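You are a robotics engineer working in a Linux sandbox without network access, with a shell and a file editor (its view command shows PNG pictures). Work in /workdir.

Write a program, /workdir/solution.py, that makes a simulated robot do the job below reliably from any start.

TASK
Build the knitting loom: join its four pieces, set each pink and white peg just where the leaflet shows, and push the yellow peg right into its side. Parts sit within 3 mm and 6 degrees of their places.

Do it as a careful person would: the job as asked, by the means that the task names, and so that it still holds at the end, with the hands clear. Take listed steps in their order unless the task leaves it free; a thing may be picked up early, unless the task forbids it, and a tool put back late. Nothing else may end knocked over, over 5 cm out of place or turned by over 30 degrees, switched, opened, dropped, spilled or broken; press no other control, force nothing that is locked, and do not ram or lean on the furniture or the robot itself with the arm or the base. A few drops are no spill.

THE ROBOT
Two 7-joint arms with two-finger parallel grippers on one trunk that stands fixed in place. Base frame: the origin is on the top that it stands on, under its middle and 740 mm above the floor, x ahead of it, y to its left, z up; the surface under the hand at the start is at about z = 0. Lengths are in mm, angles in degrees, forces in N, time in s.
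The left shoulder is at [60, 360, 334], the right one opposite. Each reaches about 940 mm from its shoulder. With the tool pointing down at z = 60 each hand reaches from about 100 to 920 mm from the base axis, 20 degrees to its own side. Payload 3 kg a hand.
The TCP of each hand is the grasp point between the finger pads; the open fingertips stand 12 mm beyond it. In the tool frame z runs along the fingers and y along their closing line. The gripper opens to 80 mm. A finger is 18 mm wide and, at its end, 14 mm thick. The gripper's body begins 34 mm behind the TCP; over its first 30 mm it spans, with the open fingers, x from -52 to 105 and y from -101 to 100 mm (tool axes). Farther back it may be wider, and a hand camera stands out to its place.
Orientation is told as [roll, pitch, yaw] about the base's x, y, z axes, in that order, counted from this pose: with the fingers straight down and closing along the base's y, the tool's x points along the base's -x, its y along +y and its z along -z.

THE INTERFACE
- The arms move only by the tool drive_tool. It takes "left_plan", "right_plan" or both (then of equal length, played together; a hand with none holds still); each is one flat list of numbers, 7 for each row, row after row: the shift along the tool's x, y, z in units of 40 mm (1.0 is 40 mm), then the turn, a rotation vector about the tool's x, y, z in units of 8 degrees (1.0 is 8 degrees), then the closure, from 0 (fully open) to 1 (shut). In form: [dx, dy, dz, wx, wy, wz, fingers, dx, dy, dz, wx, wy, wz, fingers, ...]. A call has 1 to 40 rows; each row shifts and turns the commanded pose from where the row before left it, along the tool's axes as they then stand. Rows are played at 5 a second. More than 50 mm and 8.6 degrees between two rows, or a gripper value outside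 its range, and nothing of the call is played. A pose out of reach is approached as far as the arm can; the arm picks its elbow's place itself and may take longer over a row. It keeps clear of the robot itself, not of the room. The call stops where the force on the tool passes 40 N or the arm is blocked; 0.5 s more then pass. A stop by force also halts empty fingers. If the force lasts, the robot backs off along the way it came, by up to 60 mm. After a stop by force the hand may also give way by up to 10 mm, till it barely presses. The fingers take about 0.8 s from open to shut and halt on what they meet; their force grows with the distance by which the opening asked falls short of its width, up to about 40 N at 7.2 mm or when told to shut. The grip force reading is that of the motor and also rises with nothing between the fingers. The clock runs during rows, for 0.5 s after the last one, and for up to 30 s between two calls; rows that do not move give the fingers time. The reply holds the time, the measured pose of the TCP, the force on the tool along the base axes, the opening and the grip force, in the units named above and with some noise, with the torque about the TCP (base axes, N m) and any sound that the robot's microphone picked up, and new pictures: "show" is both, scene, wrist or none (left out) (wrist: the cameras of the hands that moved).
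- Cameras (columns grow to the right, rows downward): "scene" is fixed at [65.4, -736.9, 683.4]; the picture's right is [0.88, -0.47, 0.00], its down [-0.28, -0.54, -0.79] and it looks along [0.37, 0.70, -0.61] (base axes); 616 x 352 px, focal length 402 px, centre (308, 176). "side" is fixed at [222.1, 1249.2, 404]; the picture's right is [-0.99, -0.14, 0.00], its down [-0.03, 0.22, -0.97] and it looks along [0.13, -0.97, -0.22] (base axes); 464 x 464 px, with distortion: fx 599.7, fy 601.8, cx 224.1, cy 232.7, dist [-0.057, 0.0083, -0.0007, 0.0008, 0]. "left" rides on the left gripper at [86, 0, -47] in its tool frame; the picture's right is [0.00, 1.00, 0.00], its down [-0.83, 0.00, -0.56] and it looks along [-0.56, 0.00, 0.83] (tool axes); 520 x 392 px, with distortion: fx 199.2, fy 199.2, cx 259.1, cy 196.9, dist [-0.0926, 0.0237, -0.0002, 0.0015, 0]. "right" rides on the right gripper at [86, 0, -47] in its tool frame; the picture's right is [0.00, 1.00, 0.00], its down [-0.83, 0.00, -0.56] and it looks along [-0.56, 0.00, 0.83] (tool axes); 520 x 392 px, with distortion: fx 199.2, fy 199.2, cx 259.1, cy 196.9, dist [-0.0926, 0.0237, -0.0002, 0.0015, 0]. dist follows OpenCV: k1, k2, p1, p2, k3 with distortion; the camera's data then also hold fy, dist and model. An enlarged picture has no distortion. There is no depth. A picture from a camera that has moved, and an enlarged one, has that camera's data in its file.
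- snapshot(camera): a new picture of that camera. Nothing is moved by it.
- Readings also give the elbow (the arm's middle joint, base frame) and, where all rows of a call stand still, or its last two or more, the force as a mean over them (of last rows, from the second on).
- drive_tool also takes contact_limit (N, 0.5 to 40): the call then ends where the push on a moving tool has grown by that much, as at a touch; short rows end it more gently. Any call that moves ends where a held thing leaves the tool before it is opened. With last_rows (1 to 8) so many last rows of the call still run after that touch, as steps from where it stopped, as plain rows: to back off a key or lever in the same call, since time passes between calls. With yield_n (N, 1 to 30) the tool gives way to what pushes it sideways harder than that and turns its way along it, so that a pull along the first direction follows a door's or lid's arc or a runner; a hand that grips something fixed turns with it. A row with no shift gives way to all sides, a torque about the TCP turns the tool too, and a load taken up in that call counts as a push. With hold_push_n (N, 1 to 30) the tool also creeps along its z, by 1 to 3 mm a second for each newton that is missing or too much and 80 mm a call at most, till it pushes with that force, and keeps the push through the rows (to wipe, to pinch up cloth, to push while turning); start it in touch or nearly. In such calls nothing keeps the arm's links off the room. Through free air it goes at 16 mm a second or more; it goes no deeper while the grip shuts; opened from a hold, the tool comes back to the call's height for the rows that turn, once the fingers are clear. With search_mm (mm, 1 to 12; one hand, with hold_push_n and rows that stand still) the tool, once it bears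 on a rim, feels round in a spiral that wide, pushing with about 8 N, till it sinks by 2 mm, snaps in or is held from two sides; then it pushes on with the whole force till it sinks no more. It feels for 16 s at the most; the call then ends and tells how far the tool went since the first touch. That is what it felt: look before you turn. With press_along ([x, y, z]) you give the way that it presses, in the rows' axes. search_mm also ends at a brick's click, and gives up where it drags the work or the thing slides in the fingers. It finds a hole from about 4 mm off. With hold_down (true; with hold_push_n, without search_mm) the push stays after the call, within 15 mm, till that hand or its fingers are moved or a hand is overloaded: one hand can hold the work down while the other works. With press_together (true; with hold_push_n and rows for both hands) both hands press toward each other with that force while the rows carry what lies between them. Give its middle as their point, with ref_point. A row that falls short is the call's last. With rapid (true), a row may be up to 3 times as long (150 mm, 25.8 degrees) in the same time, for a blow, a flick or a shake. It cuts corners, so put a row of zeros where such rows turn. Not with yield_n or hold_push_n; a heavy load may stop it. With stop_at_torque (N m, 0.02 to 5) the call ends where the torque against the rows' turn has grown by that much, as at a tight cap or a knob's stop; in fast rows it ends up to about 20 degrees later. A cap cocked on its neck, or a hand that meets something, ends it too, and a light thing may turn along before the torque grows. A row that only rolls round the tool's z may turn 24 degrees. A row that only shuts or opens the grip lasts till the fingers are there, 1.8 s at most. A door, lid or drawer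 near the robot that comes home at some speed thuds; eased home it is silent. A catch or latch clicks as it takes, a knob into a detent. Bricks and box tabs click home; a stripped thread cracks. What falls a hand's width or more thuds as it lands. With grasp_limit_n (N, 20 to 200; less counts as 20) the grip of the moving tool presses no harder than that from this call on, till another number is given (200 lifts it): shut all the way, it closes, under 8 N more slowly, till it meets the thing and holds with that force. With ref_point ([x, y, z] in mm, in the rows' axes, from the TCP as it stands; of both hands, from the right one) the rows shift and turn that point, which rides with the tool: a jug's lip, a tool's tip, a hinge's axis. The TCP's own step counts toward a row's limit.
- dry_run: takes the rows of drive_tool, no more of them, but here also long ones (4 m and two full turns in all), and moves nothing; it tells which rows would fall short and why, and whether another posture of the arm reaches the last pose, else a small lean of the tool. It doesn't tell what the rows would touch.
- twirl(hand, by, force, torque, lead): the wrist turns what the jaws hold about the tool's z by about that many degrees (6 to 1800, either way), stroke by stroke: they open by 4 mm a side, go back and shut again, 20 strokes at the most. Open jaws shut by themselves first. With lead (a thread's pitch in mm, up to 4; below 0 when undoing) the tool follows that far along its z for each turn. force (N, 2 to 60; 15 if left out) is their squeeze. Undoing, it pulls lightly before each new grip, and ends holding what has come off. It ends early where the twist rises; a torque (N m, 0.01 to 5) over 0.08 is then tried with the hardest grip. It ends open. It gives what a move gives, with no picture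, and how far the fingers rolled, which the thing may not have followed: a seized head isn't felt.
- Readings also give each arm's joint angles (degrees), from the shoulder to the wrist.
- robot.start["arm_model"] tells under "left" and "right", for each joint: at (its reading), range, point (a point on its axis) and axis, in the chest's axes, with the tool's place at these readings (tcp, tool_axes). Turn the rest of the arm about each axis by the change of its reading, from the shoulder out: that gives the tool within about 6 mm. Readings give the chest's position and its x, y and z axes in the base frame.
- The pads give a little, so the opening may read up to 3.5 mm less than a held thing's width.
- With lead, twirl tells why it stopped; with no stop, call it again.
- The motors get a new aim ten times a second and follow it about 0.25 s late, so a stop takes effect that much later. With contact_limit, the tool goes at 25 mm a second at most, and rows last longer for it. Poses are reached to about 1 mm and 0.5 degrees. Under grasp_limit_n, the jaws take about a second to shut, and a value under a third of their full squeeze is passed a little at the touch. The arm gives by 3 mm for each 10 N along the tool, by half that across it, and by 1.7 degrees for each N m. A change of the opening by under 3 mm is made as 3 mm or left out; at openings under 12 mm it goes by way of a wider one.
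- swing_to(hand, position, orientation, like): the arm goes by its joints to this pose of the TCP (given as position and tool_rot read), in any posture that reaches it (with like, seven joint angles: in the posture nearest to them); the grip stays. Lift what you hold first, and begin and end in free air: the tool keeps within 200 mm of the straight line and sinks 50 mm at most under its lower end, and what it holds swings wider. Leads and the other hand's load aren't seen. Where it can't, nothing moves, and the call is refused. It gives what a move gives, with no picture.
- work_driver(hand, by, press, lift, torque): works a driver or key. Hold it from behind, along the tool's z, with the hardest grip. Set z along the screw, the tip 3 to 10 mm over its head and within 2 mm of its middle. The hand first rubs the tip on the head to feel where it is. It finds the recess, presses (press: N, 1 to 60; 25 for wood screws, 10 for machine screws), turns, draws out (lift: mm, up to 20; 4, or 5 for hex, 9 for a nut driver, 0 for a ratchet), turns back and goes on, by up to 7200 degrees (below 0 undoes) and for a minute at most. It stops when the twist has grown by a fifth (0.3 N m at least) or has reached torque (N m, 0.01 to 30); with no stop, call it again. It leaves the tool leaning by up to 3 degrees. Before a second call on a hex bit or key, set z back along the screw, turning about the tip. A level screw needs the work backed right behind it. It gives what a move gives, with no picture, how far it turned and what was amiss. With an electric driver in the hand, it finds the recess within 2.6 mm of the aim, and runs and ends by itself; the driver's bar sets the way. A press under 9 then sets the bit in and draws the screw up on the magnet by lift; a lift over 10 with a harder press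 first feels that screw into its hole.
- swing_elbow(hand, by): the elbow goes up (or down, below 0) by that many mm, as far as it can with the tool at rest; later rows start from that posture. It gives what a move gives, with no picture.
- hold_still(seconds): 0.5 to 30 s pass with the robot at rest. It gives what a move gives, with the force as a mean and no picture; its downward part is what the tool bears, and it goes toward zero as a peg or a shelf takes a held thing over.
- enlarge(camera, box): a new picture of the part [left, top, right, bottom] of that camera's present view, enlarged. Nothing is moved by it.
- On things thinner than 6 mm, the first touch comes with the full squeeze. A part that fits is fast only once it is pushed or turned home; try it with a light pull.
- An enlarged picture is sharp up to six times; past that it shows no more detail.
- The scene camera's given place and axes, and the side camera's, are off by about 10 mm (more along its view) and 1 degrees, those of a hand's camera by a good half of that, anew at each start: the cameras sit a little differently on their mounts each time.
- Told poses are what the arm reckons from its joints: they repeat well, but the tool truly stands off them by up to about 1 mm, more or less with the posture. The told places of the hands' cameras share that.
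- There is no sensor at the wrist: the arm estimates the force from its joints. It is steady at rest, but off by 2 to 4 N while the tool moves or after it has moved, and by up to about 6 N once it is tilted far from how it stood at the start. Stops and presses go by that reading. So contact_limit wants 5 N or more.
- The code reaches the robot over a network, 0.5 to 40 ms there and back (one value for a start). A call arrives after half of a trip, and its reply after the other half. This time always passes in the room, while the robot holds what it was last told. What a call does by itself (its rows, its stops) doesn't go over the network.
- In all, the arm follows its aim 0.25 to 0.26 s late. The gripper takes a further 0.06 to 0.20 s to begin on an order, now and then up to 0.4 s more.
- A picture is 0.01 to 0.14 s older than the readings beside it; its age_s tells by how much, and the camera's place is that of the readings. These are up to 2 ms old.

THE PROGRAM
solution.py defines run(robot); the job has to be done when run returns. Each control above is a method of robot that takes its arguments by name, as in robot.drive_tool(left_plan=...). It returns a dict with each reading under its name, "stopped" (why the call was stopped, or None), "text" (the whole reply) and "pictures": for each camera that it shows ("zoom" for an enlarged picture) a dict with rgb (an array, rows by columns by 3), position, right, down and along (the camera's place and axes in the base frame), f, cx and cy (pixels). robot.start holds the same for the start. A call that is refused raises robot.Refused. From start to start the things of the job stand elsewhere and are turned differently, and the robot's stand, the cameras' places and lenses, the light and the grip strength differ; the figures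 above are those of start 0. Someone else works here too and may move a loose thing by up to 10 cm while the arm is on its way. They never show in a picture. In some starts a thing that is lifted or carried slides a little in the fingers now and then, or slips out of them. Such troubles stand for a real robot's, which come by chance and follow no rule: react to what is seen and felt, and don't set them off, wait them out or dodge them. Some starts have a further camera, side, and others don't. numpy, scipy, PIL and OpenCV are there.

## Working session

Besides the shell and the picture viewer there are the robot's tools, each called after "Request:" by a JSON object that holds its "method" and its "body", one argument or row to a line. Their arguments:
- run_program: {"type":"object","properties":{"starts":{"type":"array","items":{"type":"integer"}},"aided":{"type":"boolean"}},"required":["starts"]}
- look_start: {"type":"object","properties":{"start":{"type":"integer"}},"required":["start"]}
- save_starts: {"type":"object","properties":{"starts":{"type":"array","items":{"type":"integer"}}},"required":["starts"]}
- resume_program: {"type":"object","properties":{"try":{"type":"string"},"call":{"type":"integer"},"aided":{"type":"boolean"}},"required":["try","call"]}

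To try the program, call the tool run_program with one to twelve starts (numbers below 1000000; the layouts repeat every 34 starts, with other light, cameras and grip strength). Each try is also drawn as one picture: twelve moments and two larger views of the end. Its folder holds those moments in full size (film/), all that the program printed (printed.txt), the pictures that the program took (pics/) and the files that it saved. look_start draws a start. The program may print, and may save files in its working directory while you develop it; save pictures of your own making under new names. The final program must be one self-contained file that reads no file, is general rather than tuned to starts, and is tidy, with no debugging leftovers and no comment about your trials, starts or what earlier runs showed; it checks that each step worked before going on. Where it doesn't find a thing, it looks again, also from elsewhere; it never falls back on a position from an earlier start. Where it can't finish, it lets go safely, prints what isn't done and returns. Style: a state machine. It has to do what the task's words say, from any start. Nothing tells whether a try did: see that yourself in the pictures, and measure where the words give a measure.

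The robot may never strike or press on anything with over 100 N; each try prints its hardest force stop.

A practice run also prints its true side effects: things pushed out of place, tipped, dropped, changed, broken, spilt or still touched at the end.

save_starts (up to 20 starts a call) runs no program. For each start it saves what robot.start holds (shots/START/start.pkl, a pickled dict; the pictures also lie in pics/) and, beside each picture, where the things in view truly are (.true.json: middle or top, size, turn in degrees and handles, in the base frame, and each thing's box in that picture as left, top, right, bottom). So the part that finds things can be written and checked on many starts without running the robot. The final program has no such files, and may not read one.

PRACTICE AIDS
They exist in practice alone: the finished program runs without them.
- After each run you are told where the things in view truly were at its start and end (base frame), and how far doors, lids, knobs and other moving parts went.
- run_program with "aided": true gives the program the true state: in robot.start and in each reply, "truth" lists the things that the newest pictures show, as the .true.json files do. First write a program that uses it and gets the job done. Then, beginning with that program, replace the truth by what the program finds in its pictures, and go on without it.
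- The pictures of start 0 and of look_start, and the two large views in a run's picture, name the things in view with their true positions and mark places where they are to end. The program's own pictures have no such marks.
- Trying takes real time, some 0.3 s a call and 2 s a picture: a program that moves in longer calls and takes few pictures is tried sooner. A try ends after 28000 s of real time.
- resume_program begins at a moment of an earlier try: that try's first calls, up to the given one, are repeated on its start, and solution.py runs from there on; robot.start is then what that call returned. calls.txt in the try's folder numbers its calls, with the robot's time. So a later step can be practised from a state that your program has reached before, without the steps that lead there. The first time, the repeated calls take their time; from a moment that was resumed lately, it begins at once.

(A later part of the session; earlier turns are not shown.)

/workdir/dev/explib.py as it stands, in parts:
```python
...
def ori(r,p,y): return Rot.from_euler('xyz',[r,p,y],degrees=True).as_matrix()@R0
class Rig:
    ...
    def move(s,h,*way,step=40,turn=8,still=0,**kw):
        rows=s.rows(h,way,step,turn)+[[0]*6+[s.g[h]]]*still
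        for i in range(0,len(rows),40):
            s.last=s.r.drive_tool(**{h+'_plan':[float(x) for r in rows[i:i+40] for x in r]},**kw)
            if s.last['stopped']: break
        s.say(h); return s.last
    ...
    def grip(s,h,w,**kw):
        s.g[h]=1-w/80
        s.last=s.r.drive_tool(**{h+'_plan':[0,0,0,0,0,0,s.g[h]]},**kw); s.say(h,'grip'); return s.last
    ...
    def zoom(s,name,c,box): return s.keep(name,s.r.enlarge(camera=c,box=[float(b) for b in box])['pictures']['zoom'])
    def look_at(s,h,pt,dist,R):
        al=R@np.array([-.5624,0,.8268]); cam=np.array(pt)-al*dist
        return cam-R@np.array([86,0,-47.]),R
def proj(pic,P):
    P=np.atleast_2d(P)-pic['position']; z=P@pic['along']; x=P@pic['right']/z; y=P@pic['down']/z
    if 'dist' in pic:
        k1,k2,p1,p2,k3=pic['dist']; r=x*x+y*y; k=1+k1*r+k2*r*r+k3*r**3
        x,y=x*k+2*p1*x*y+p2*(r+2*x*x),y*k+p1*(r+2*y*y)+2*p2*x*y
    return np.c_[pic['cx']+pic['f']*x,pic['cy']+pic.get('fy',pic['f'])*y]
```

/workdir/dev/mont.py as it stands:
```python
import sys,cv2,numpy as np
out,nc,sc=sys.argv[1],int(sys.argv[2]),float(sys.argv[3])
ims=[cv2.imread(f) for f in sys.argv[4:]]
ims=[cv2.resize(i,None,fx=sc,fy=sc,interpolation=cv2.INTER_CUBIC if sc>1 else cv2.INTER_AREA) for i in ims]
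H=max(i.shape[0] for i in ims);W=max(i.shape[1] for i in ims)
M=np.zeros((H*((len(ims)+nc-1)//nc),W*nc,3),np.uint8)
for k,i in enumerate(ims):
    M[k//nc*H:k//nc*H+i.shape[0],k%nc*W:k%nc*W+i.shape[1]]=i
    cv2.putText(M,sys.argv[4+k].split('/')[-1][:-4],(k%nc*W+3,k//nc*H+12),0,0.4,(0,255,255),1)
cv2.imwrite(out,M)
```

Request:
{"method": "run_program", "body": {
  "starts": [11]
}}

```text
start 11: the program ran to its end; ended at 31 s after 42 calls; force stops 0; side effects: none; picture: runs/007_start11/film.png
truly, at the start (base frame, mm): knitting loom bar middle [345.0, -493.0, 11.0], turned 168.0 degrees; knitting loom bar middle [424.0, -210.0, 11.0], turned 49.0 degrees; knitting loom bend middle [197.0, -258.0, 11.0], turned 151.0 degrees; knitting loom bend middle [353.0, -358.0, 11.0], turned 176.0 degrees; loom peg middle [267.0, -86.0, 26.0], turned -19.0 degrees; loom peg middle [326.0, -40.0, 36.0], turned -117.0 degrees; loom peg middle [385.0, -21.0, 36.0], turned -117.0 degrees; loom peg middle [366.0, -60.0, 36.0], turned -117.0 degrees; loom peg middle [425.0, -41.0, 36.0], turned -117.0 degrees; loom peg middle [383.0, -125.0, 6.0], turned 155.0 degrees; loom peg middle [464.0, -60.0, 36.0], turned -117.0 degrees; loom peg middle [126.0, -509.0, 26.0], turned -82.0 degrees; loom peg middle [132.0, -668.0, 26.0], turned 108.0 degrees; loom peg middle [313.0, -608.0, 36.0], turned -90.0 degrees; loom peg middle [361.0, -732.0, 26.0], turned -175.0 degrees; loom peg middle [357.0, -608.0, 36.0], turned -90.0 degrees
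truly, at the end (base frame, mm): knitting loom bar middle [345.0, -493.0, 11.0], turned 168.0 degrees; knitting loom bar middle [424.0, -210.0, 11.0], turned 49.0 degrees; knitting loom bend middle [197.0, -258.0, 11.0], turned 151.0 degrees; knitting loom bend middle [353.0, -358.0, 11.0], turned 176.0 degrees; loom peg middle [267.0, -86.0, 26.0], turned -19.0 degrees; loom peg middle [326.0, -40.0, 36.0], turned -117.0 degrees; loom peg middle [385.0, -21.0, 36.0], turned -117.0 degrees; loom peg middle [366.0, -60.0, 36.0], turned -117.0 degrees; loom peg middle [425.0, -41.0, 36.0], turned -117.0 degrees; loom peg middle [383.0, -125.0, 6.0], turned 155.0 degrees; loom peg middle [464.0, -60.0, 36.0], turned -117.0 degrees; loom peg middle [126.0, -509.0, 26.0], turned -82.0 degrees; loom peg middle [132.0, -668.0, 26.0], turned 108.0 degrees; loom peg middle [313.0, -608.0, 36.0], turned -90.0 degrees; loom peg middle [361.0, -732.0, 26.0], turned -175.0 degrees; loom peg middle [357.0, -608.0, 36.0], turned -90.0 degrees
0.6, -0.5] w 80.0 0.1 stop None 
(0.3, 0, 0) 5.9 right [380.9, -339.7, 120.1] [0.1, -0.2, 0.1] F [-0.9, 0.1, -1.0] w 80.0 0.1 stop None 
(0.3, 0, 0) 6.7 right [381.0, -339.8, 120.1] [0.1, -0.2, 0.1] F [-1.2, 0.6, -1.0] w 80.0 0.0 stop None 
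(-0.3, 0, 0) 7.4 right [381.0, -339.8, 120.2] [0.1, -0.2, 0.1] F [-1.2, 0.6, -1.0] w 80.0 0.1 stop None 
(0, 0.3, 0) 8.1 right [381.0, -339.8, 120.1] [0.1, -0.2, 0.1] F [-1.2, 0.6, -1.0] w 80.0 0.1 stop None 
(0, 0.3, 0) 8.8 right [380.2, -339.0, 119.9] [0.1, -0.2, 0.2] F [-1.5, 2.3, -1.1] w 80.0 0.1 stop None 
(0, -0.3, 0) 9.5 right [380.2, -339.1, 119.9] [0.1, -0.2, 0.1] F [-1.5, 2.2, -1.2] w 80.0 0.0 stop None 
(0, 0, 0.3) 10.2 right [380.8, -339.6, 121.1] [0.1, -0.2, 0.1] F [0.2, 0.3, 0.1] w 80.0 0.1 stop None 
(1, 0, 0) 10.9 right [381.7, -339.3, 121.1] [0.1, -0.2, 0.1] F [0.3, -0.3, -0.7] w 80.0 0.0 stop None 
(-1, 0, 0) 11.7 right [380.9, -339.7, 120.9] [0.1, -0.2, 0.1] F [-0.8, -0.5, -0.8] w 80.0 0.0 stop None 
(0, 1, 0) 12.4 right [381.0, -338.3, 120.8] [0.1, -0.2, 0.2] F [-0.3, -1.2, -0.9] w 80.0 0.0 stop None 
(0, -1, 0) 13.1 right [380.4, -338.9, 120.7] [0.1, -0.2, 0.1] F [-0.1, -1.9, -1.5] w 80.0 0.0 stop None 
(0, 0, 0) 13.8 right [380.5, -338.9, 120.7] [0.1, -0.2, 0.1] F [-0.1, -1.8, -1.5] w 80.0 0.0 stop None 
(0, 0, 0) 14.5 right [380.5, -338.9, 120.6] [0.1, -0.2, 0.1] F [-0.1, -1.8, -1.5] w 80.0 0.0 stop None 
0.2 15.2 right [380.5, -338.9, 120.7] [0.1, -0.2, 0.1] F [-0.1, -1.8, -1.5] w 80.0 0.1 stop None 
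0.2 15.9 right [380.8, -339.4, 120.6] [0.1, -0.2, 0.7] F [-2.0, 2.0, 0.2] w 80.0 0.1 stop None 
-0.2 16.7 right [380.7, -339.3, 120.6] [0.1, -0.2, 0.2] F [-0.3, 1.2, -0.6] w 80.0 0.1 stop None 
-0.2 17.4 right [380.7, -339.3, 120.6] [0.1, -0.2, 0.1] F [-0.3, 1.2, -0.6] w 80.0 0.0 stop None 
0 18.1 right [380.7, -339.3, 120.6] [0.1, -0.2, 0.2] F [-0.4, 1.3, -0.6] w 80.0 0.0 stop None 
 20.6 right [380.7, -339.3, 120.6] [0.1, -0.2, 0.2] F [-0.4, 1.2, -0.6] w 80.0 0.1 stop None 
[ 294.8 -339.6  167.4]
 22.7 right [400.1, -99.5, 300.1] [0.0, -0.2, 0.1] F [0.2, 1.1, 0.0] w 80.0 0.1 stop None 
grip 24.2 right [400.3, -99.6, 300.0] [0.0, -0.2, 0.1] F [0.0, 0.2, -1.3] w 12.0 0.0 stop None 
[400.         142.92430118 383.72485217]
 27.4 left [400.3, 142.5, 383.5] [0.1, -55.9, -90.2] F [-6.0, -0.3, 4.7] w 80.0 0.0 stop None 
 28.1 right [400.4, -100.5, 300.1] [-0.2, 0.2, -0.4] F [1.4, 0.7, -0.1] w 12.0 0.1 stop None 
 31.1 right [399.6, -100.2, 299.6] [-0.1, -0.3, 90.2] F [0.2, 0.2, 0.3] w 12.0 0.0 stop None
```

```bash
cd /workdir/runs/007_start11; cat printed.txt | cut -c1-900 | head -12; python3 ../../dev/mont.py ../../pics/m.png 3 1 h0.png h0z.png h0zz.png h1.png h1z.png h1zz.png
```

```text
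 2.6 left [449.6, 300.3, 299.8] [-0.2, -0.1, 0.0] F [-1.2, -1.4, 1.8] w 80.0 0.0 stop None 
 3.9 right [379.7, -440.2, 199.8] [0.0, 0.2, -0.2] F [-0.6, 0.1, -0.3] w 80.0 0.1 stop None 
[126, -509, 30] {'stopped': None, 'text': 'right hand would fall short: row 1, 2 (row 1: joint 2, 4 at its end (1 is at the shoulder); short by 158.0 mm and 36.0 degrees; no clear posture reaches the last pose from here; it does with the tool turned by [26.0, 15.0, 0.0] degrees about the base axes)', 'right hand would fall short': 'row 1, 2 (row 1: joint 2, 4 at its end (1 is at the shoulder); short by 158.0 mm and 36.0 degrees; no clear posture reaches the last pose from here; it does with the tool turned by [26.0, 15.0, 0.0] degrees about the base axes)'}
[126, -509, 30] {'stopped': None, 'text': 'right hand would fall short: row 1, 2 (row 1: joint 2, 4 at its end (1 is at the shoulder); short by 158.0 mm and 18.0 degrees; no clear posture reaches the last pose from here; it does with the tool turned by [26.0, 15.0, 0.0] degrees about the base axes)', 'right hand would fall short': 'row 1, 2 (row 1: joint 2, 4 at its end (1 is at the shoulder); short by 158.0 mm and 18.0 degrees; no clear posture reaches the last pose from here; it does with the tool turned by [26.0, 15.0, 0.0] degrees about the base axes)'}
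[126, -509, 30] {'stopped': None, 'text': 'right hand would fall short: row 1, 2 (row 1: joint 2, 4 at its end (1 is at the shoulder); short by 157.0 mm and 89.0 degrees; no clear posture reaches the last pose from here; it does with the tool turned by [26.0, 15.0, 0.0] degrees about the base axes)', 'right hand would fall short': 'row 1, 2 (row 1: joint 2, 4 at its end (1 is at the shoulder); short by 157.0 mm and 89.0 degrees; no clear posture reaches the last pose from here; it does with the tool turned by [26.0, 15.0, 0.0] degrees about the base axes)'}
[250, -349, 30] {'stopped': None, 'text': "right hand would fall short: row 1, 2 (row 1: the arm would meet the robot's body; short by 84.0 mm and 0.0 degrees; no clear posture reaches the last pose from here; it does with the tool turned by [0.0, 15.0, 0.0] degrees about the base axes)", 'right hand would fall short': "row 1, 2 (row 1: the arm would meet the robot's body; short by 84.0 mm and 0.0 degrees; no clear posture reaches the last pose from here; it does with the tool turned by [0.0, 15.0, 0.0] degrees about the base axes)"}
[87, -513, 20] {'stopped': None, 'text': 'right hand would fall short: row 1, 2 (row 1: joint 2, 4 at its end (1 is at the shoulder); short by 198.0 mm and 52.0 degrees; no clear posture reaches the last pose from here; it does with the tool turned by [30.0, 5.0, 0.0] degrees about the base axes)', 'right hand would fall short': 'row 1, 2 (row 1: joint 2, 4 at its end (1 is at the shoulder); short by 198.0 mm and 52.0 degrees; no clear posture reaches the last pose from here; it does with the tool turned by [30.0, 5.0, 0.0] degrees about the base axes)'}
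[75, -697, 20] {'stopped': None, 'text': 'every row is in reach', 'every row is in reach': ''}
[300, -360, 20] {'stopped': None, 'text': "right hand would fall short: row 1, 2 (row 1: the arm would meet the robot's body; short by 29.0 mm and 0.0 degrees; another posture of the arm reaches the last pose)", 'right hand would fall short': "row 1, 2 (row 1: the arm would meet the robot's body; short by 29.0 mm and 0.0 degrees; another posture of the arm reaches the last pose)"}
[330, -360, 20] {'stopped': None, 'text': 'every row is in reach', 'every row is in reach': ''}
 5.2 right [379.4, -339.7, 120.2] [0.0, -0.1, 0.1] F [0.0, 0.6, -0.5] w 80.0 0.1 stop None 
(0.3, 0, 0) 5.9 right [380.9, -339.7, 120.1] [0.1, -0.2, 0.1] F [-0.9, 0.1, -1.0] w 80.0 0.1 stop None 
```

View /workdir/pics/m.png

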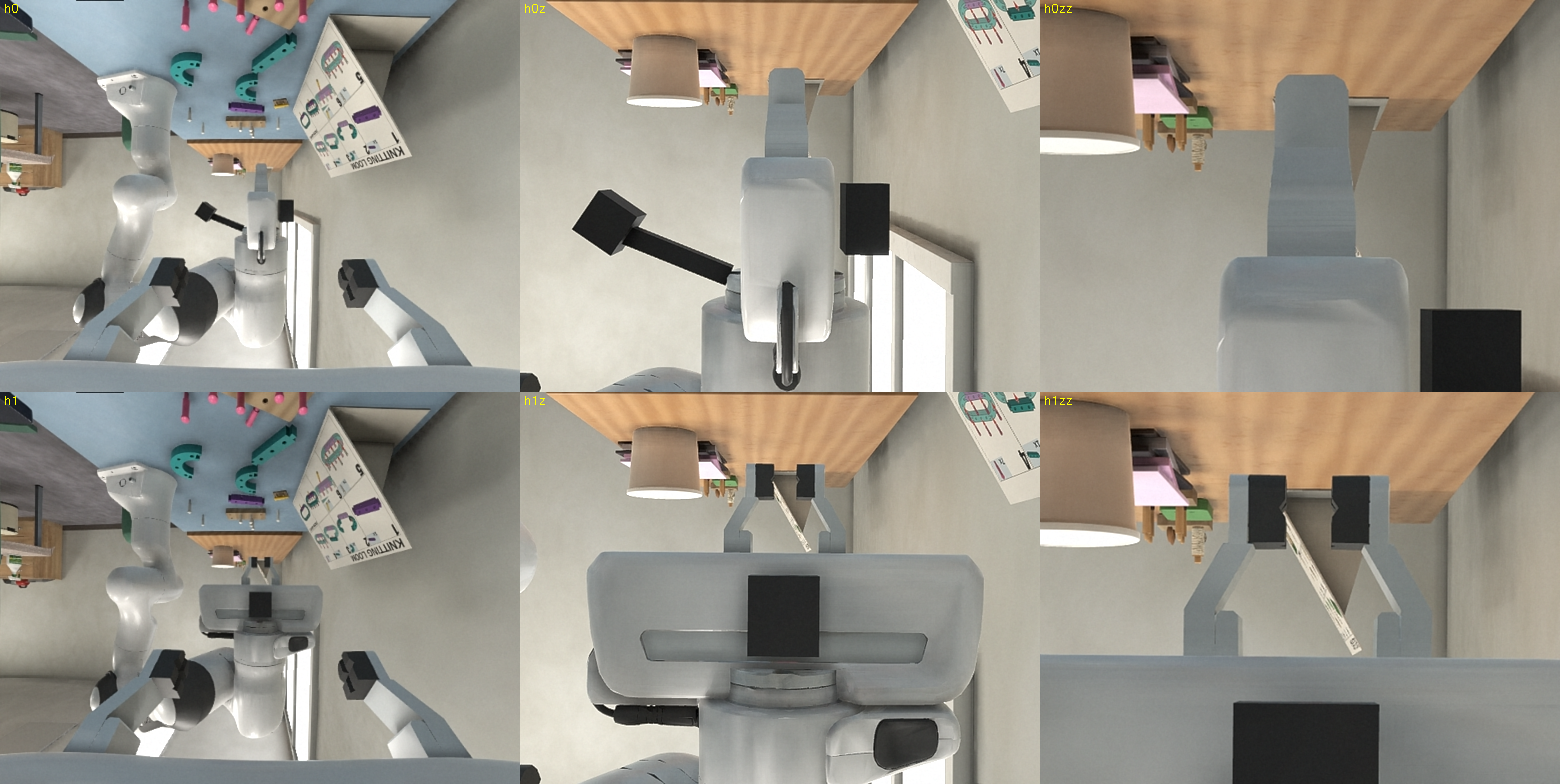

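```bash
cd /workdir; cat > /tmp/a.py <<'E'
import pickle,numpy as np,sys
sys.path.insert(0,'dev')
from explib import *
np.set_printoptions(precision=3,suppress=True,linewidth=200)
for i in range(0,34,2):
    d=pickle.load(open(f'shots/{i}/start.pkl','rb'))
    for h in ('left','right')[:1+(i<6)]:
        p=d['pictures'][h]; R=ori(*d[h+'_tool_rot']); m=d['arm_model'][h]
        print(i,h[0],(R.T@(p['position']-d[h+'_position'])).round(1),R.T@p['along'],p['rgb'].shape[:2],p['f'],p['cx'],p['cy'],p.get('dist',[0])[:2],m['point'][0])
E
python3 /tmp/a.py
```

```text
0 l [ 86.3   0.1 -47.4] [-0.562  0.     0.827] (392, 520) 199.2 259.1 196.9 [-0.093  0.024] [60.0, 360.0, 0.0]
0 r [ 85.8   0.7 -47.2] [-0.563  0.     0.826] (392, 520) 199.2 259.1 196.9 [-0.093  0.024] [60.0, -360.0, 0.0]
2 l [ 85.4   0.  -47.5] [-0.563  0.001  0.826] (392, 520) 199.2 259.1 196.9 [-0.093  0.024] [60.0, 360.0, 0.0]
2 r [ 85.6  -0.4 -46.9] [-0.563 -0.001  0.827] (392, 520) 199.2 259.1 196.9 [-0.093  0.024] [60.0, -360.0, 0.0]
4 l [ 85.7   0.1 -47.5] [-0.562  0.     0.827] (392, 520) 199.2 259.1 196.9 [-0.093  0.024] [60.0, 360.0, 0.0]
4 r [ 85.5  -0.8 -46.6] [-0.562  0.001  0.827] (392, 520) 199.2 259.1 196.9 [-0.093  0.024] [60.0, -360.0, 0.0]
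6 l [ 85.9   0.3 -47.4] [-0.563  0.     0.827] (392, 520) 199.2 259.1 196.9 [-0.093  0.024] [60.0, 360.0, 0.0]
8 l [ 85.9  -0.1 -47.3] [-0.562 -0.001  0.827] (392, 520) 199.2 259.1 196.9 [-0.093  0.024] [60.0, 360.0, 0.0]
10 l [ 86.1   0.  -47.4] [-0.562 -0.     0.827] (392, 520) 199.2 259.1 196.9 [-0.093  0.024] [60.0, 360.0, 0.0]
12 l [ 85.6   0.2 -47.1] [-0.562  0.001  0.827] (392, 520) 199.2 259.1 196.9 [-0.093  0.024] [60.0, 360.0, 0.0]
14 l [ 85.5   0.3 -47.3] [-0.564  0.     0.826] (392, 520) 199.2 259.1 196.9 [-0.093  0.024] [60.0, 360.0, 0.0]
16 l [ 86.3   0.1 -47.5] [-0.561 -0.001  0.828] (392, 520) 199.2 259.1 196.9 [-0.093  0.024] [60.0, 360.0, 0.0]
18 l [ 85.7  -0.  -47.6] [-0.561  0.001  0.827] (392, 520) 199.2 259.1 196.9 [-0.093  0.024] [60.0, 360.0, 0.0]
20 l [ 85.5   0.1 -47.4] [-0.564 -0.001  0.826] (392, 520) 199.2 259.1 196.9 [-0.093  0.024] [60.0, 360.0, 0.0]
22 l [ 85.8  -0.4 -47.2] [-0.562  0.001  0.827] (392, 520) 199.2 259.1 196.9 [-0.093  0.024] [60.0, 360.0, 0.0]
24 l [ 85.9   0.4 -47.3] [-0.561 -0.     0.827] (392, 520) 199.2 259.1 196.9 [-0.093  0.024] [60.0, 360.0, 0.0]
26 l [ 85.6  -0.1 -47.2] [-0.562  0.001  0.827] (392, 520) 199.2 259.1 196.9 [-0.093  0.024] [60.0, 360.0, 0.0]
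28 l [ 85.9   0.2 -47.4] [-0.562 -0.     0.827] (392, 520) 199.2 259.1 196.9 [-0.093  0.024] [60.0, 360.0, 0.0]
30 l [ 85.6   0.  -47.5] [-0.563 -0.001  0.827] (392, 520) 199.2 259.1 196.9 [-0.093  0.024] [60.0, 360.0, 0.0]
32 l [ 86.    0.  -47.3] [-0.562 -0.     0.827] (392, 520) 199.2 259.1 196.9 [-0.093  0.024] [60.0, 360.0, 0.0]
```

```bash
cd /workdir; cat dev/explib.py - > solution.py <<'E'
def run(robot):
    g=Rig(robot)
    g.move('left',([450,300,300],ori(0,0,0)))
    g.move('right',([420,-400,250],ori(0,0,0)))
    for n,pt,w,poses in [('purple',[345,-493,15],75,[(25,0),(25,60),(25,-100),(-10,-100),(0,80),(0,-20)]),('bend',[353,-358,15],75,[(25,0),(25,90),(25,-90),(0,-140),(0,60)]),('teal',[424,-210,15],75,[(25,0),(25,90),(25,-90),(0,-40)]),('peg',[383,-125,6],33,[(25,0),(25,90),(10,-60)]),('yel',[452,-492,15],40,[(25,0),(25,70),(0,-70),(0,30)])]:
        for k,(pitch,yaw) in enumerate(poses):
            R=ori(0,pitch,yaw)
            q,_=g.look_at('right',pt,200,R); q[2]=max(q[2],110)
            g.move('right',(q+[0,0,40],R),(q,R))
            p=g.r.snapshot(camera='right')['pictures']['right']
            u,v=proj(p,pt)[0]; ww=w*199/np.linalg.norm(p['position']-pt)*1.05
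            g.zoom(f'{n}{k}','right',[u-ww*1.2,v-ww*.9,u+ww*1.2,v+ww*.9])
    g.move('right',([420,-300,200],ori(0,0,0)))
    for w in (80,50,20):
        g.grip('right',w); g.zoom(f'fing{w}','right',[130,190,390,386])
    g.grip('right',0); g.zoom('fing0','right',[200,235,320,325])
    print('REPEAT')
    g.move('right',([420,-280,100],ori(0,0,0)))
    def rel(rows):
        g.last=robot.drive_tool(right_plan=[float(x) for r in rows for x in [-r[0]/40,r[1]/40,-r[2]/40,0,0,0,1]])
        c=g.r.enlarge(camera='right',box=[250,190,260,198])['pictures']['zoom'] if False else None
        return np.array(g.last['right_position']),g.last['right_tool_rot']
    for mode,back,fw in [('z',[(0,0,8)],[(0,0,-4),(0,0,-2),(0,0,-2)]),('diag',[(4,4,8)],[(-2,-2,-2),(-2,-2,-2),(0,0,-2),(0,0,-2)])]:
        cum=np.zeros(3)
        for d in [(0,0),(0,0),(.3,0),(.3,0),(0,.3),(0,.3),(-.3,-.3),(-.3,-.3),(0,0)]:
            cum+=[*d,0]
            b=[np.add(back[0],[*d,0]),(0,0,0)]
            p,r=rel(b+fw); print(mode,cum.round(1),(p-cum-[420,-280,100]).round(1),r,g.last['right_wrist_force'])
E
```

```text
(no output)
```

Request:
{"method": "run_program", "body": {
  "starts": [11]
}}

```text
start 11: the program ran to its end; ended at 108 s after 96 calls; force stops 0; side effects: none; picture: runs/008_start11/film.png
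truly, at the start (base frame, mm): knitting loom bar middle [345.0, -493.0, 11.0], turned 168.0 degrees; knitting loom bar middle [424.0, -210.0, 11.0], turned 49.0 degrees; knitting loom bend middle [197.0, -258.0, 11.0], turned 151.0 degrees; knitting loom bend middle [353.0, -358.0, 11.0], turned 176.0 degrees; loom peg middle [267.0, -86.0, 26.0], turned -19.0 degrees; loom peg middle [326.0, -40.0, 36.0], turned -117.0 degrees; loom peg middle [385.0, -21.0, 36.0], turned -117.0 degrees; loom peg middle [366.0, -60.0, 36.0], turned -117.0 degrees; loom peg middle [425.0, -41.0, 36.0], turned -117.0 degrees; loom peg middle [383.0, -125.0, 6.0], turned 155.0 degrees; loom peg middle [464.0, -60.0, 36.0], turned -117.0 degrees; loom peg middle [126.0, -509.0, 26.0], turned -82.0 degrees; loom peg middle [132.0, -668.0, 26.0], turned 108.0 degrees; loom peg middle [313.0, -608.0, 36.0], turned -90.0 degrees; loom peg middle [361.0, -732.0, 26.0], turned -175.0 degrees; loom peg middle [357.0, -608.0, 36.0], turned -90.0 degrees
truly, at the end (base frame, mm): knitting loom bar middle [345.0, -493.0, 11.0], turned 168.0 degrees; knitting loom bar middle [424.0, -210.0, 11.0], turned 49.0 degrees; knitting loom bend middle [197.0, -258.0, 11.0], turned 151.0 degrees; knitting loom bend middle [353.0, -358.0, 11.0], turned 176.0 degrees; loom peg middle [267.0, -86.0, 26.0], turned -19.0 degrees; loom peg middle [326.0, -40.0, 36.0], turned -117.0 degrees; loom peg middle [385.0, -21.0, 36.0], turned -117.0 degrees; loom peg middle [366.0, -60.0, 36.0], turned -117.0 degrees; loom peg middle [425.0, -41.0, 36.0], turned -117.0 degrees; loom peg middle [383.0, -125.0, 6.0], turned 155.0 degrees; loom peg middle [464.0, -60.0, 36.0], turned -117.0 degrees; loom peg middle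 [126.0, -509.0, 26.0], turned -82.0 degrees; loom peg middle [132.0, -668.0, 26.0], turned 108.0 degrees; loom peg middle [313.0, -608.0, 36.0], turned -90.0 degrees; loom peg middle [361.0, -732.0, 26.0], turned -175.0 degrees; loom peg middle [357.0, -608.0, 36.0], turned -90.0 degrees
[-1.4, 0.8, -0.9] w 80.0 0.0 stop None 
 46.8 right [422.9, -230.8, 133.0] [0.2, 24.8, -92.8] F [-0.9, 1.2, -0.2] w 80.0 0.1 stop None 
 53.5 right [379.6, -101.6, 125.1] [0.3, 25.2, 92.5] F [0.8, -0.9, 2.0] w 80.0 0.1 stop None 
 58.5 right [380.2, -120.3, 126.3] [0.1, 10.0, -60.1] F [-0.4, 0.0, -0.1] w 80.0 0.1 stop None 
 61.4 right [478.7, -492.0, 132.9] [0.0, 25.2, 0.4] F [0.9, 1.1, -0.8] w 80.0 0.0 stop None 
 64.0 right [460.9, -466.6, 133.6] [-0.4, 24.8, 69.7] F [0.1, -1.1, -1.7] w 80.0 0.1 stop None 
 68.4 right [442.6, -467.5, 133.5] [-0.2, 0.0, -70.0] F [-1.3, -0.3, 0.6] w 80.0 0.0 stop None 
 71.9 right [428.8, -505.3, 133.7] [-0.1, 0.1, 30.1] F [0.8, -0.1, -0.3] w 80.0 0.0 stop None 
 73.8 right [420.8, -299.2, 200.3] [0.2, -0.3, -0.5] F [0.7, -0.6, 0.3] w 80.0 0.0 stop None 
grip 74.5 right [421.0, -299.6, 200.3] [0.3, -0.3, -0.4] F [0.7, -0.6, 0.2] w 80.0 0.0 stop None 
grip 75.6 right [421.0, -299.6, 200.2] [0.3, -0.3, -0.4] F [0.7, -0.5, 0.3] w 50.0 0.0 stop None 
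grip 76.8 right [421.0, -299.6, 200.2] [0.3, -0.3, -0.4] F [0.7, -0.6, 0.3] w 19.9 0.1 stop None 
grip 77.7 right [421.0, -299.6, 200.2] [0.3, -0.3, -0.4] F [0.7, -0.6, 0.2] w 0.0 19.6 stop None 
REPEAT
 79.0 right [419.9, -281.1, 101.1] [-0.1, 0.2, 0.1] F [0.1, 1.4, 0.6] w 0.0 20.0 stop None 
z [0. 0. 0.] [-0.5 -0.3  1. ] [-0.1, 0.2, 0.1] [0.9, -0.4, -1.6]
z [0. 0. 0.] [-0.4 -0.4  1. ] [-0.1, 0.2, 0.1] [0.9, 1.4, -1.6]
z [0.3 0.  0. ] [-0.7 -0.6  1. ] [-0.1, 0.2, 0.1] [0.2, 0.2, -0.7]
z [0.6 0.  0. ] [-0.7 -0.7  1. ] [-0.1, 0.2, 0.1] [-0.9, -0.2, 0.7]
z [0.6 0.3 0. ] [-0.3 -0.7  1.1] [-0.1, 0.2, 0.1] [1.6, 0.1, 0.5]
z [0.6 0.6 0. ] [-0.8 -0.5  0.3] [-0.1, 0.2, 0.2] [0.4, 0.9, -0.4]
z [0.3 0.3 0. ] [-0.8 -0.4  0.3] [-0.1, 0.2, 0.1] [0.7, 0.9, -1.6]
z [0. 0. 0.] [-0.9 -1.   0.6] [-0.1, 0.2, 0.1] [-0.7, 1.2, 0.7]
z [0. 0. 0.] [-0.6 -1.1  1.1] [0.0, 0.2, 0.1] [-1.0, -0.4, -1.0]
diag [0. 0. 0.] [-0.6 -1.   0.1] [0.0, 0.2, 0.0] [1.1, -0.4, -0.6]
diag [0. 0. 0.] [-0.5 -0.6  0.4] [-0.1, 0.2, 0.1] [-0.2, 1.3, 0.0]
diag [0.3 0.  0. ] [-0.7 -0.9  0.4] [0.0, 0.2, 0.1] [-0.9, 0.7, -0.4]
diag [0.6 0.  0. ] [-0.9 -0.5  0.5] [-0.1, 0.2, 0.1] [0.3, -0.5, 0.1]
diag [0.6 0.3 0. ] [-0.8 -1.   0.9] [-0.1, 0.2, 0.1] [-0.5, 1.2, 1.7]
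diag [0.6 0.6 0. ] [-1.1 -0.8  0.7] [0.0, 0.2, 0.1] [-0.2, -0.9, -0.4]
diag [0.3 0.3 0. ] [-1.  -1.   0.7] [0.0, 0.2, 0.1] [2.5, 0.9, 0.1]
diag [0. 0. 0.] [-0.8 -0.8  0.3] [-0.1, 0.2, 0.1] [0.3, 0.6, 0.6]
diag [0. 0. 0.] [-0.5 -0.8  0.5] [-0.1, 0.2, 0.1] [-0.9, 0.1, 0.2]
```

```bash
cd /workdir/runs/008_start11; grep -v "stop None" printed.txt | cut -c1-200 | grep -v "^z\|^diag"; python3 ../../dev/mont.py ../../pics/m.png 6 0.6 purple?.png bend?.png teal?.png peg?.png yel?.png fing80.png fing0.png
```

```text
REPEAT
```

View /workdir/pics/m.png

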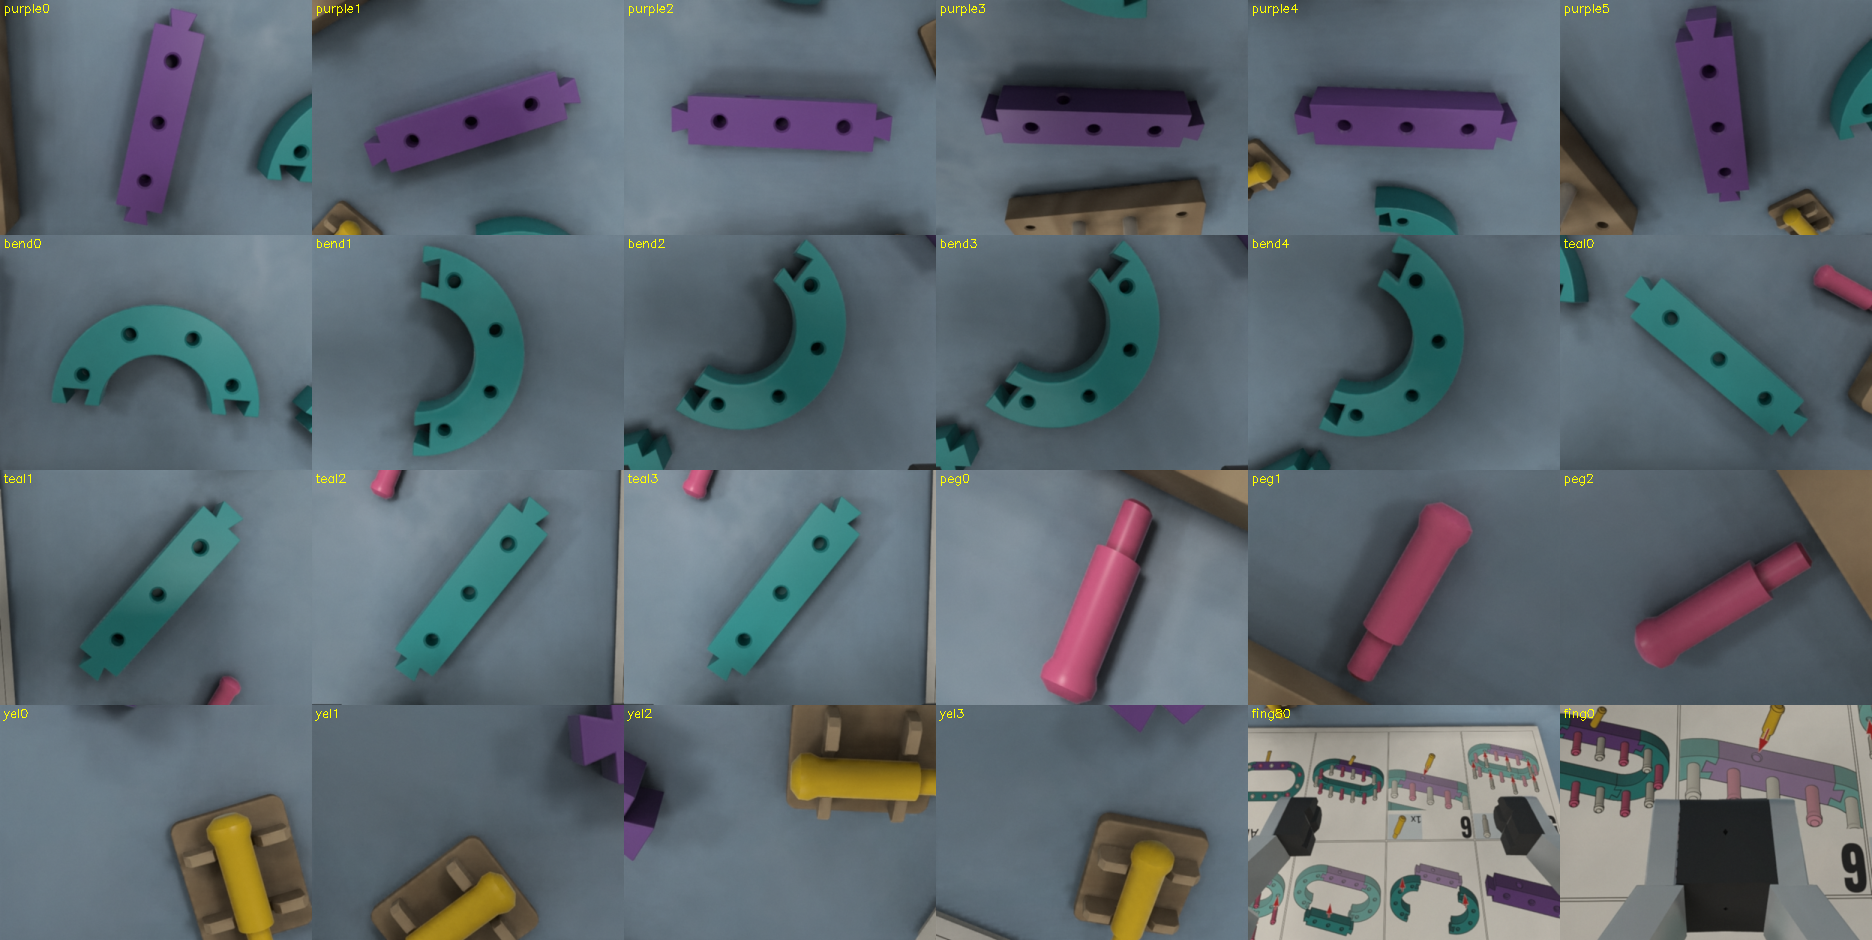

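```bash
cd /workdir; grep "right \[" runs/008_start11/printed.txt | sed -n 8,18p | cut -c1-160; cat > dev/geo.py <<'E'
import sys,pickle,numpy as np,cv2
sys.path.insert(0,'/workdir/dev')
from scipy.optimize import least_squares
from scipy.spatial.transform import Rotation as Rot
from scipy.ndimage import map_coordinates
np.set_printoptions(precision=3,suppress=True,linewidth=200)
D='/workdir/runs/008_start11/'
def load(n): return pickle.load(open(D+n+'.pkl','rb'))[0]
def cam(p,he):
    R=np.c_[p['right'],p['down'],p['along']]; U,_,V=np.linalg.svd(R); R=U@V
    return R@Rot.from_rotvec(np.radians(he[3:])).as_matrix(),p['position']+R@he[:3]
def proj(p,he,P):
    R,c=cam(p,he); Q=(P-c)@R
    return Q[:,:2]/Q[:,2:]*p['f']+[p['cx'],p['cy']]
S0=dict(a=57,w=15,dl=10,dn=5.5,dh=9,ro=65,ri=35,sd=10.3,sn=5.8,sh=9.3,face=0,h=22,hs=38,hr=4.3,hz=1,ba=22.5,bb=67.5,br=50)
def outline(kind,S):
    if kind=='bar':
        a,w,l,n,h=[S[k] for k in('a','w','dl','dn','dh')]
        half=[(a,-w),(a,-n),(a+l,-h),(a+l,h),(a,n),(a,w)]
        V=np.array(half+[(-x,-y) for x,y in half]); cnt=[5,5,8,5,5,40]*2
        holes=[(-S['hs'],0),(0,0),(S['hs'],0)]
    else:
        t=np.radians(np.linspace(-90,90,61)); f=S['face']
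        o=[(S['ro']*np.cos(x),S['ro']*np.sin(x)) for x in t]; i=[(S['ri']*np.cos(x),S['ri']*np.sin(x)) for x in t[::-1]]
        o[0]=(f,o[0][1]);o[-1]=(f,o[-1][1]);i[0]=(f,i[0][1]);i[-1]=(f,i[-1][1])
        sk=lambda c:[(f,c+S['sn']),(S['sd'],c+S['sh']),(S['sd'],c-S['sh']),(f,c-S['sn'])]
        V=np.array(o+sk(50)+i+sk(-50)); cnt=([1]*60+[5,5,8,5,5])*2
        holes=[(S['br']*np.cos(x),S['br']*np.sin(x)) for x in np.radians([-S['bb'],-S['ba'],S['ba'],S['bb']])]
    P=[];T=[]
    for k,c in enumerate(cnt):
        A,B=V[k],V[(k+1)%len(V)]
        for s in (np.linspace(.15,.85,c) if c>1 else [.5]): P.append(A+(B-A)*s);T.append((B-A)/np.linalg.norm(B-A))
    P=np.array(P);T=np.array(T);n=len(P)
    P=np.r_[np.c_[P,np.full(n,S['h'])],np.c_[P,np.zeros(n)]];T=np.tile(np.c_[T,np.zeros(n)],(2,1));tag=[0]*n+[1]*n
    for c in holes:
        t=np.arange(16)*np.pi/8
        P=np.r_[P,np.c_[c[0]+S['hr']*np.cos(t),c[1]+S['hr']*np.sin(t),np.full(16,S['h']-S['hz'])]];T=np.r_[T,np.c_[np.sin(t),-np.cos(t),0*t]];tag+=[2]*16
    return P,T,np.array(tag),V
def place(P,x,d=0):
    return P@Rot.from_euler('z',x[2],degrees=True).as_matrix().T+(0 if d else np.array([x[0],x[1],0]))
def match(p,he,kind,S,x,L):
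    P,T,tag,V=outline(kind,S); W=place(P,x);Tw=place(T,x,1);R,c=cam(p,he)
    N=np.cross(Tw,[0,0,1]);view=c-W;vv=view/np.linalg.norm(view,axis=1)[:,None];fac=(N*vv).sum(1)
    cl=Rot.from_euler('z',-x[2],degrees=True).as_matrix()@(c-[x[0],x[1],0])
    ok=(tag==2)|((tag==0)&((fac<0)|(fac>(.1 if L<4 else .5))))|((tag==1)&(fac>.1))
    for i in np.where(ok&(tag==1))[0]:
        for s in np.linspace(.1,1,6):
            q=P[i]+(cl-P[i])*s*22/cl[2]
            if cv2.pointPolygonTest(V.astype(np.float32),(float(q[0]),float(q[1])),True)>-.1: ok[i]=False
    u=proj(p,he,W);t=proj(p,he,W+Tw*.1)-u;n=np.c_[t[:,1],-t[:,0]];n/=np.linalg.norm(n,axis=1)[:,None]
    ok&=(u>L+2).all(1)&(u<np.array([520,392])-L-2).all(1)
    s=np.arange(-L-1,L+1.01,.25);g=u[:,None]+s[None,:,None]*n[:,None]
    im=cv2.GaussianBlur(p['rgb'].astype(np.float32),(0,0),.7)
    pr=np.stack([map_coordinates(im[...,k],[g[...,1],g[...,0]],order=1) for k in range(3)],-1)
    d=np.linalg.norm(pr[:,8:]-pr[:,:-8],axis=2);s=s[4:-4]
    k=np.clip(d.argmax(1),1,len(s)-2);r=np.arange(len(k));a,b,cc=d[r,k-1],d[r,k],d[r,k+1]
    off=s[k]+.25*np.clip((a-cc)/(2*(a-2*b+cc)-1e-9),-1,1);ok&=(b>10)&(abs(off)<L-.3)
    return np.where(ok)[0],(u+off[:,None]*n)[ok],n[ok],tag[ok]
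if __name__=='__main__':
  objs={'purple':('bar',[345,-493,168],6),'bend':('bend',[353+32.5*np.cos(np.radians(-4)),-358+32.5*np.sin(np.radians(-4)),176],5),'teal':('bar',[424,-210,49],4)}
  views=[(o,load(f'{o}{k}')) for o in objs for k in range(objs[o][2])]
  he=np.zeros(6);S=dict(S0);X={o:np.array(objs[o][1],float) for o in objs};keys=list(S);dv=np.zeros((len(views),3))
  for it,L in enumerate([25,20,15,10,6,4,3,3,2,2]):
    M=[match(dict(p,position=p['position']+dv[j]),he,objs[o][0],S,X[o],L) for j,(o,p) in enumerate(views)]
    ks=[] if it<4 else keys; nd=len(views)*3 if it>=6 else 0
    def un(z): return z[:6],dict(zip(objs,z[6:15].reshape(3,3))),dict(S,**dict(zip(ks,z[15:]))),(z[15+len(ks):].reshape(-1,3) if nd else dv)
    def res(z):
        he,X,S2,dv=un(z);O={k:outline(k,S2)[0] for k in('bar','bend')}
        return np.concatenate([((proj(dict(p,position=p['position']+dv[j]),he,place(O[objs[o][0]][m[0]],X[o]))-m[1])*m[2]).sum(1) for j,((o,p),m) in enumerate(zip(views,M))]+[dv.ravel()*1.5])
    z=np.r_[he,np.concatenate(list(X.values())),[S[k] for k in ks],dv.ravel()[:nd]]
    r=least_squares(res,z,loss='cauchy',f_scale=max(.3,L/6),max_nfev=12);he,X,S,dv=un(r.x)
    print(it,he,np.median(abs(r.fun)).round(3))
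  print(X);print({k:round(float(v),2) for k,v in S.items()});print(dv.T)
  pickle.dump((he,X,S,dv),open('/workdir/dev/geo.pkl','wb'))
  out=[]
  for j in (0,6,11,3):
    o,p=views[j];p=dict(p,position=p['position']+dv[j])
    c={0:(57,0),6:(5,50),11:(57,0),3:(57,0)}[j]
    gx,gy=np.meshgrid(np.arange(-20,20,.08)+c[0],np.arange(-20,20,.08)+c[1]);u=proj(p,he,place(np.c_[gx.ravel(),gy.ravel(),np.full(gx.size,S['h'])],X[o])).astype(np.float32).reshape(*gx.shape,2)
    im=cv2.remap(p['rgb'],u[...,0],u[...,1],cv2.INTER_CUBIC)[...,::-1].copy()
    for q in outline(objs[o][0],S)[3]: cv2.circle(im,tuple(((q-c+20)/.08).round().astype(int).tolist()),2,(0,0,255),-1)
    out.append(cv2.convertScaleAbs(im,alpha=1.5))
  cv2.imwrite('/workdir/pics/m.png',np.hstack(out))
E
time python3 dev/geo.py
```

```text
 24.9 right [378.2, -357.6, 132.4] [0.0, 25.4, 0.2] F [0.6, -0.2, -2.1] w 80.0 0.0 stop None 
 28.1 right [352.8, -332.7, 133.8] [-0.4, 25.1, 90.0] F [0.5, 0.7, 0.5] w 80.0 0.0 stop None 
 29.8 right [353.0, -341.6, 141.2] [-0.4, 25.1, 123.4] F [0.5, 0.3, 0.0] w 80.0 0.1 stop None 
 30.6 right [353.5, -341.3, 141.7] [0.2, 24.5, 126.1] F [0.6, -0.3, 0.9] w 80.0 0.1 stop None 
 31.7 right [350.0, -351.9, 149.8] [-2.9, 18.4, 108.4] F [-0.1, -0.2, 1.9] w 80.0 0.0 stop None 
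 35.8 right [450.1, -210.0, 132.9] [-0.5, 25.2, -0.3] F [1.1, 0.5, -0.7] w 80.0 0.0 stop None 
 38.9 right [424.1, -184.3, 133.5] [-0.1, 25.1, 90.2] F [-0.7, -0.2, 0.3] w 80.0 0.1 stop None 
 45.2 right [423.9, -231.5, 132.8] [0.2, 24.8, -92.8] F [-1.4, 0.7, -1.0] w 80.0 0.0 stop None 
 46.0 right [423.8, -231.4, 133.0] [0.2, 24.8, -92.8] F [-1.4, 0.8, -0.9] w 80.0 0.0 stop None 
 46.8 right [422.9, -230.8, 133.0] [0.2, 24.8, -92.8] F [-0.9, 1.2, -0.2] w 80.0 0.1 stop None 
 53.5 right [379.6, -101.6, 125.1] [0.3, 25.2, 92.5] F [0.8, -0.9, 2.0] w 80.0 0.1 stop None 
0 [ 0.631 -1.746 -2.395  0.287 -0.412 -0.396] 1.252
1 [-1.403 -1.929 -2.117  0.224  0.155 -0.672] 0.82
2 [-1.71  -2.561 -2.057  0.039  0.244 -0.649] 0.724
3 [-2.06  -2.579 -2.171  0.033  0.339 -0.706] 0.662
4 [-2.533 -4.044 -0.21  -0.318  0.484 -0.508] 0.366
5 [-2.584 -4.014 -0.308 -0.314  0.5   -0.463] 0.337
6 [-2.206 -4.949 -0.598 -0.578  0.399  0.02 ] 0.187
7 [-2.336 -5.033 -0.599 -0.6    0.433 -0.02 ] 0.193
8 [-2.477 -5.001 -0.64  -0.592  0.458 -0.034] 0.19
9 [-2.48  -5.002 -0.641 -0.592  0.46  -0.035] 0.19
{'purple': array([ 344.693, -493.066,  167.341]), 'bend': array([ 385.505, -359.526,  175.752]), 'teal': array([ 423.394, -209.576,   49.099])}
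{'a': 56.79, 'w': 14.91, 'dl': 9.92, 'dn': 4.86, 'dh': 7.83, 'ro': 64.73, 'ri': 35.2, 'sd': 10.33, 'sn': 5.45, 'sh': 8.47, 'face': 0.3, 'h': 21.47, 'hs': 37.9, 'hr': 4.01, 'hz': 1.02, 'ba': 22.5, 'bb': 67.49, 'br': 49.98}
[[ 0.529  0.657 -0.133 -0.135 -0.067  0.205 -0.148  0.525  0.049  0.029 -0.056 -0.73  -0.74   0.089  0.049]
 [ 0.006  0.081 -0.023 -0.673  0.193 -0.136  0.15   0.029 -0.187 -0.08   0.051 -0.219  0.005  0.068  0.046]
 [ 0.117  0.105  0.114 -0.252 -0.005 -0.318  0.248  0.059 -0.058 -0.057 -0.152 -0.924 -0.944  0.237  0.233]]
real	0m14.286s
user	0m19.917s
sys	0m0.282s
```

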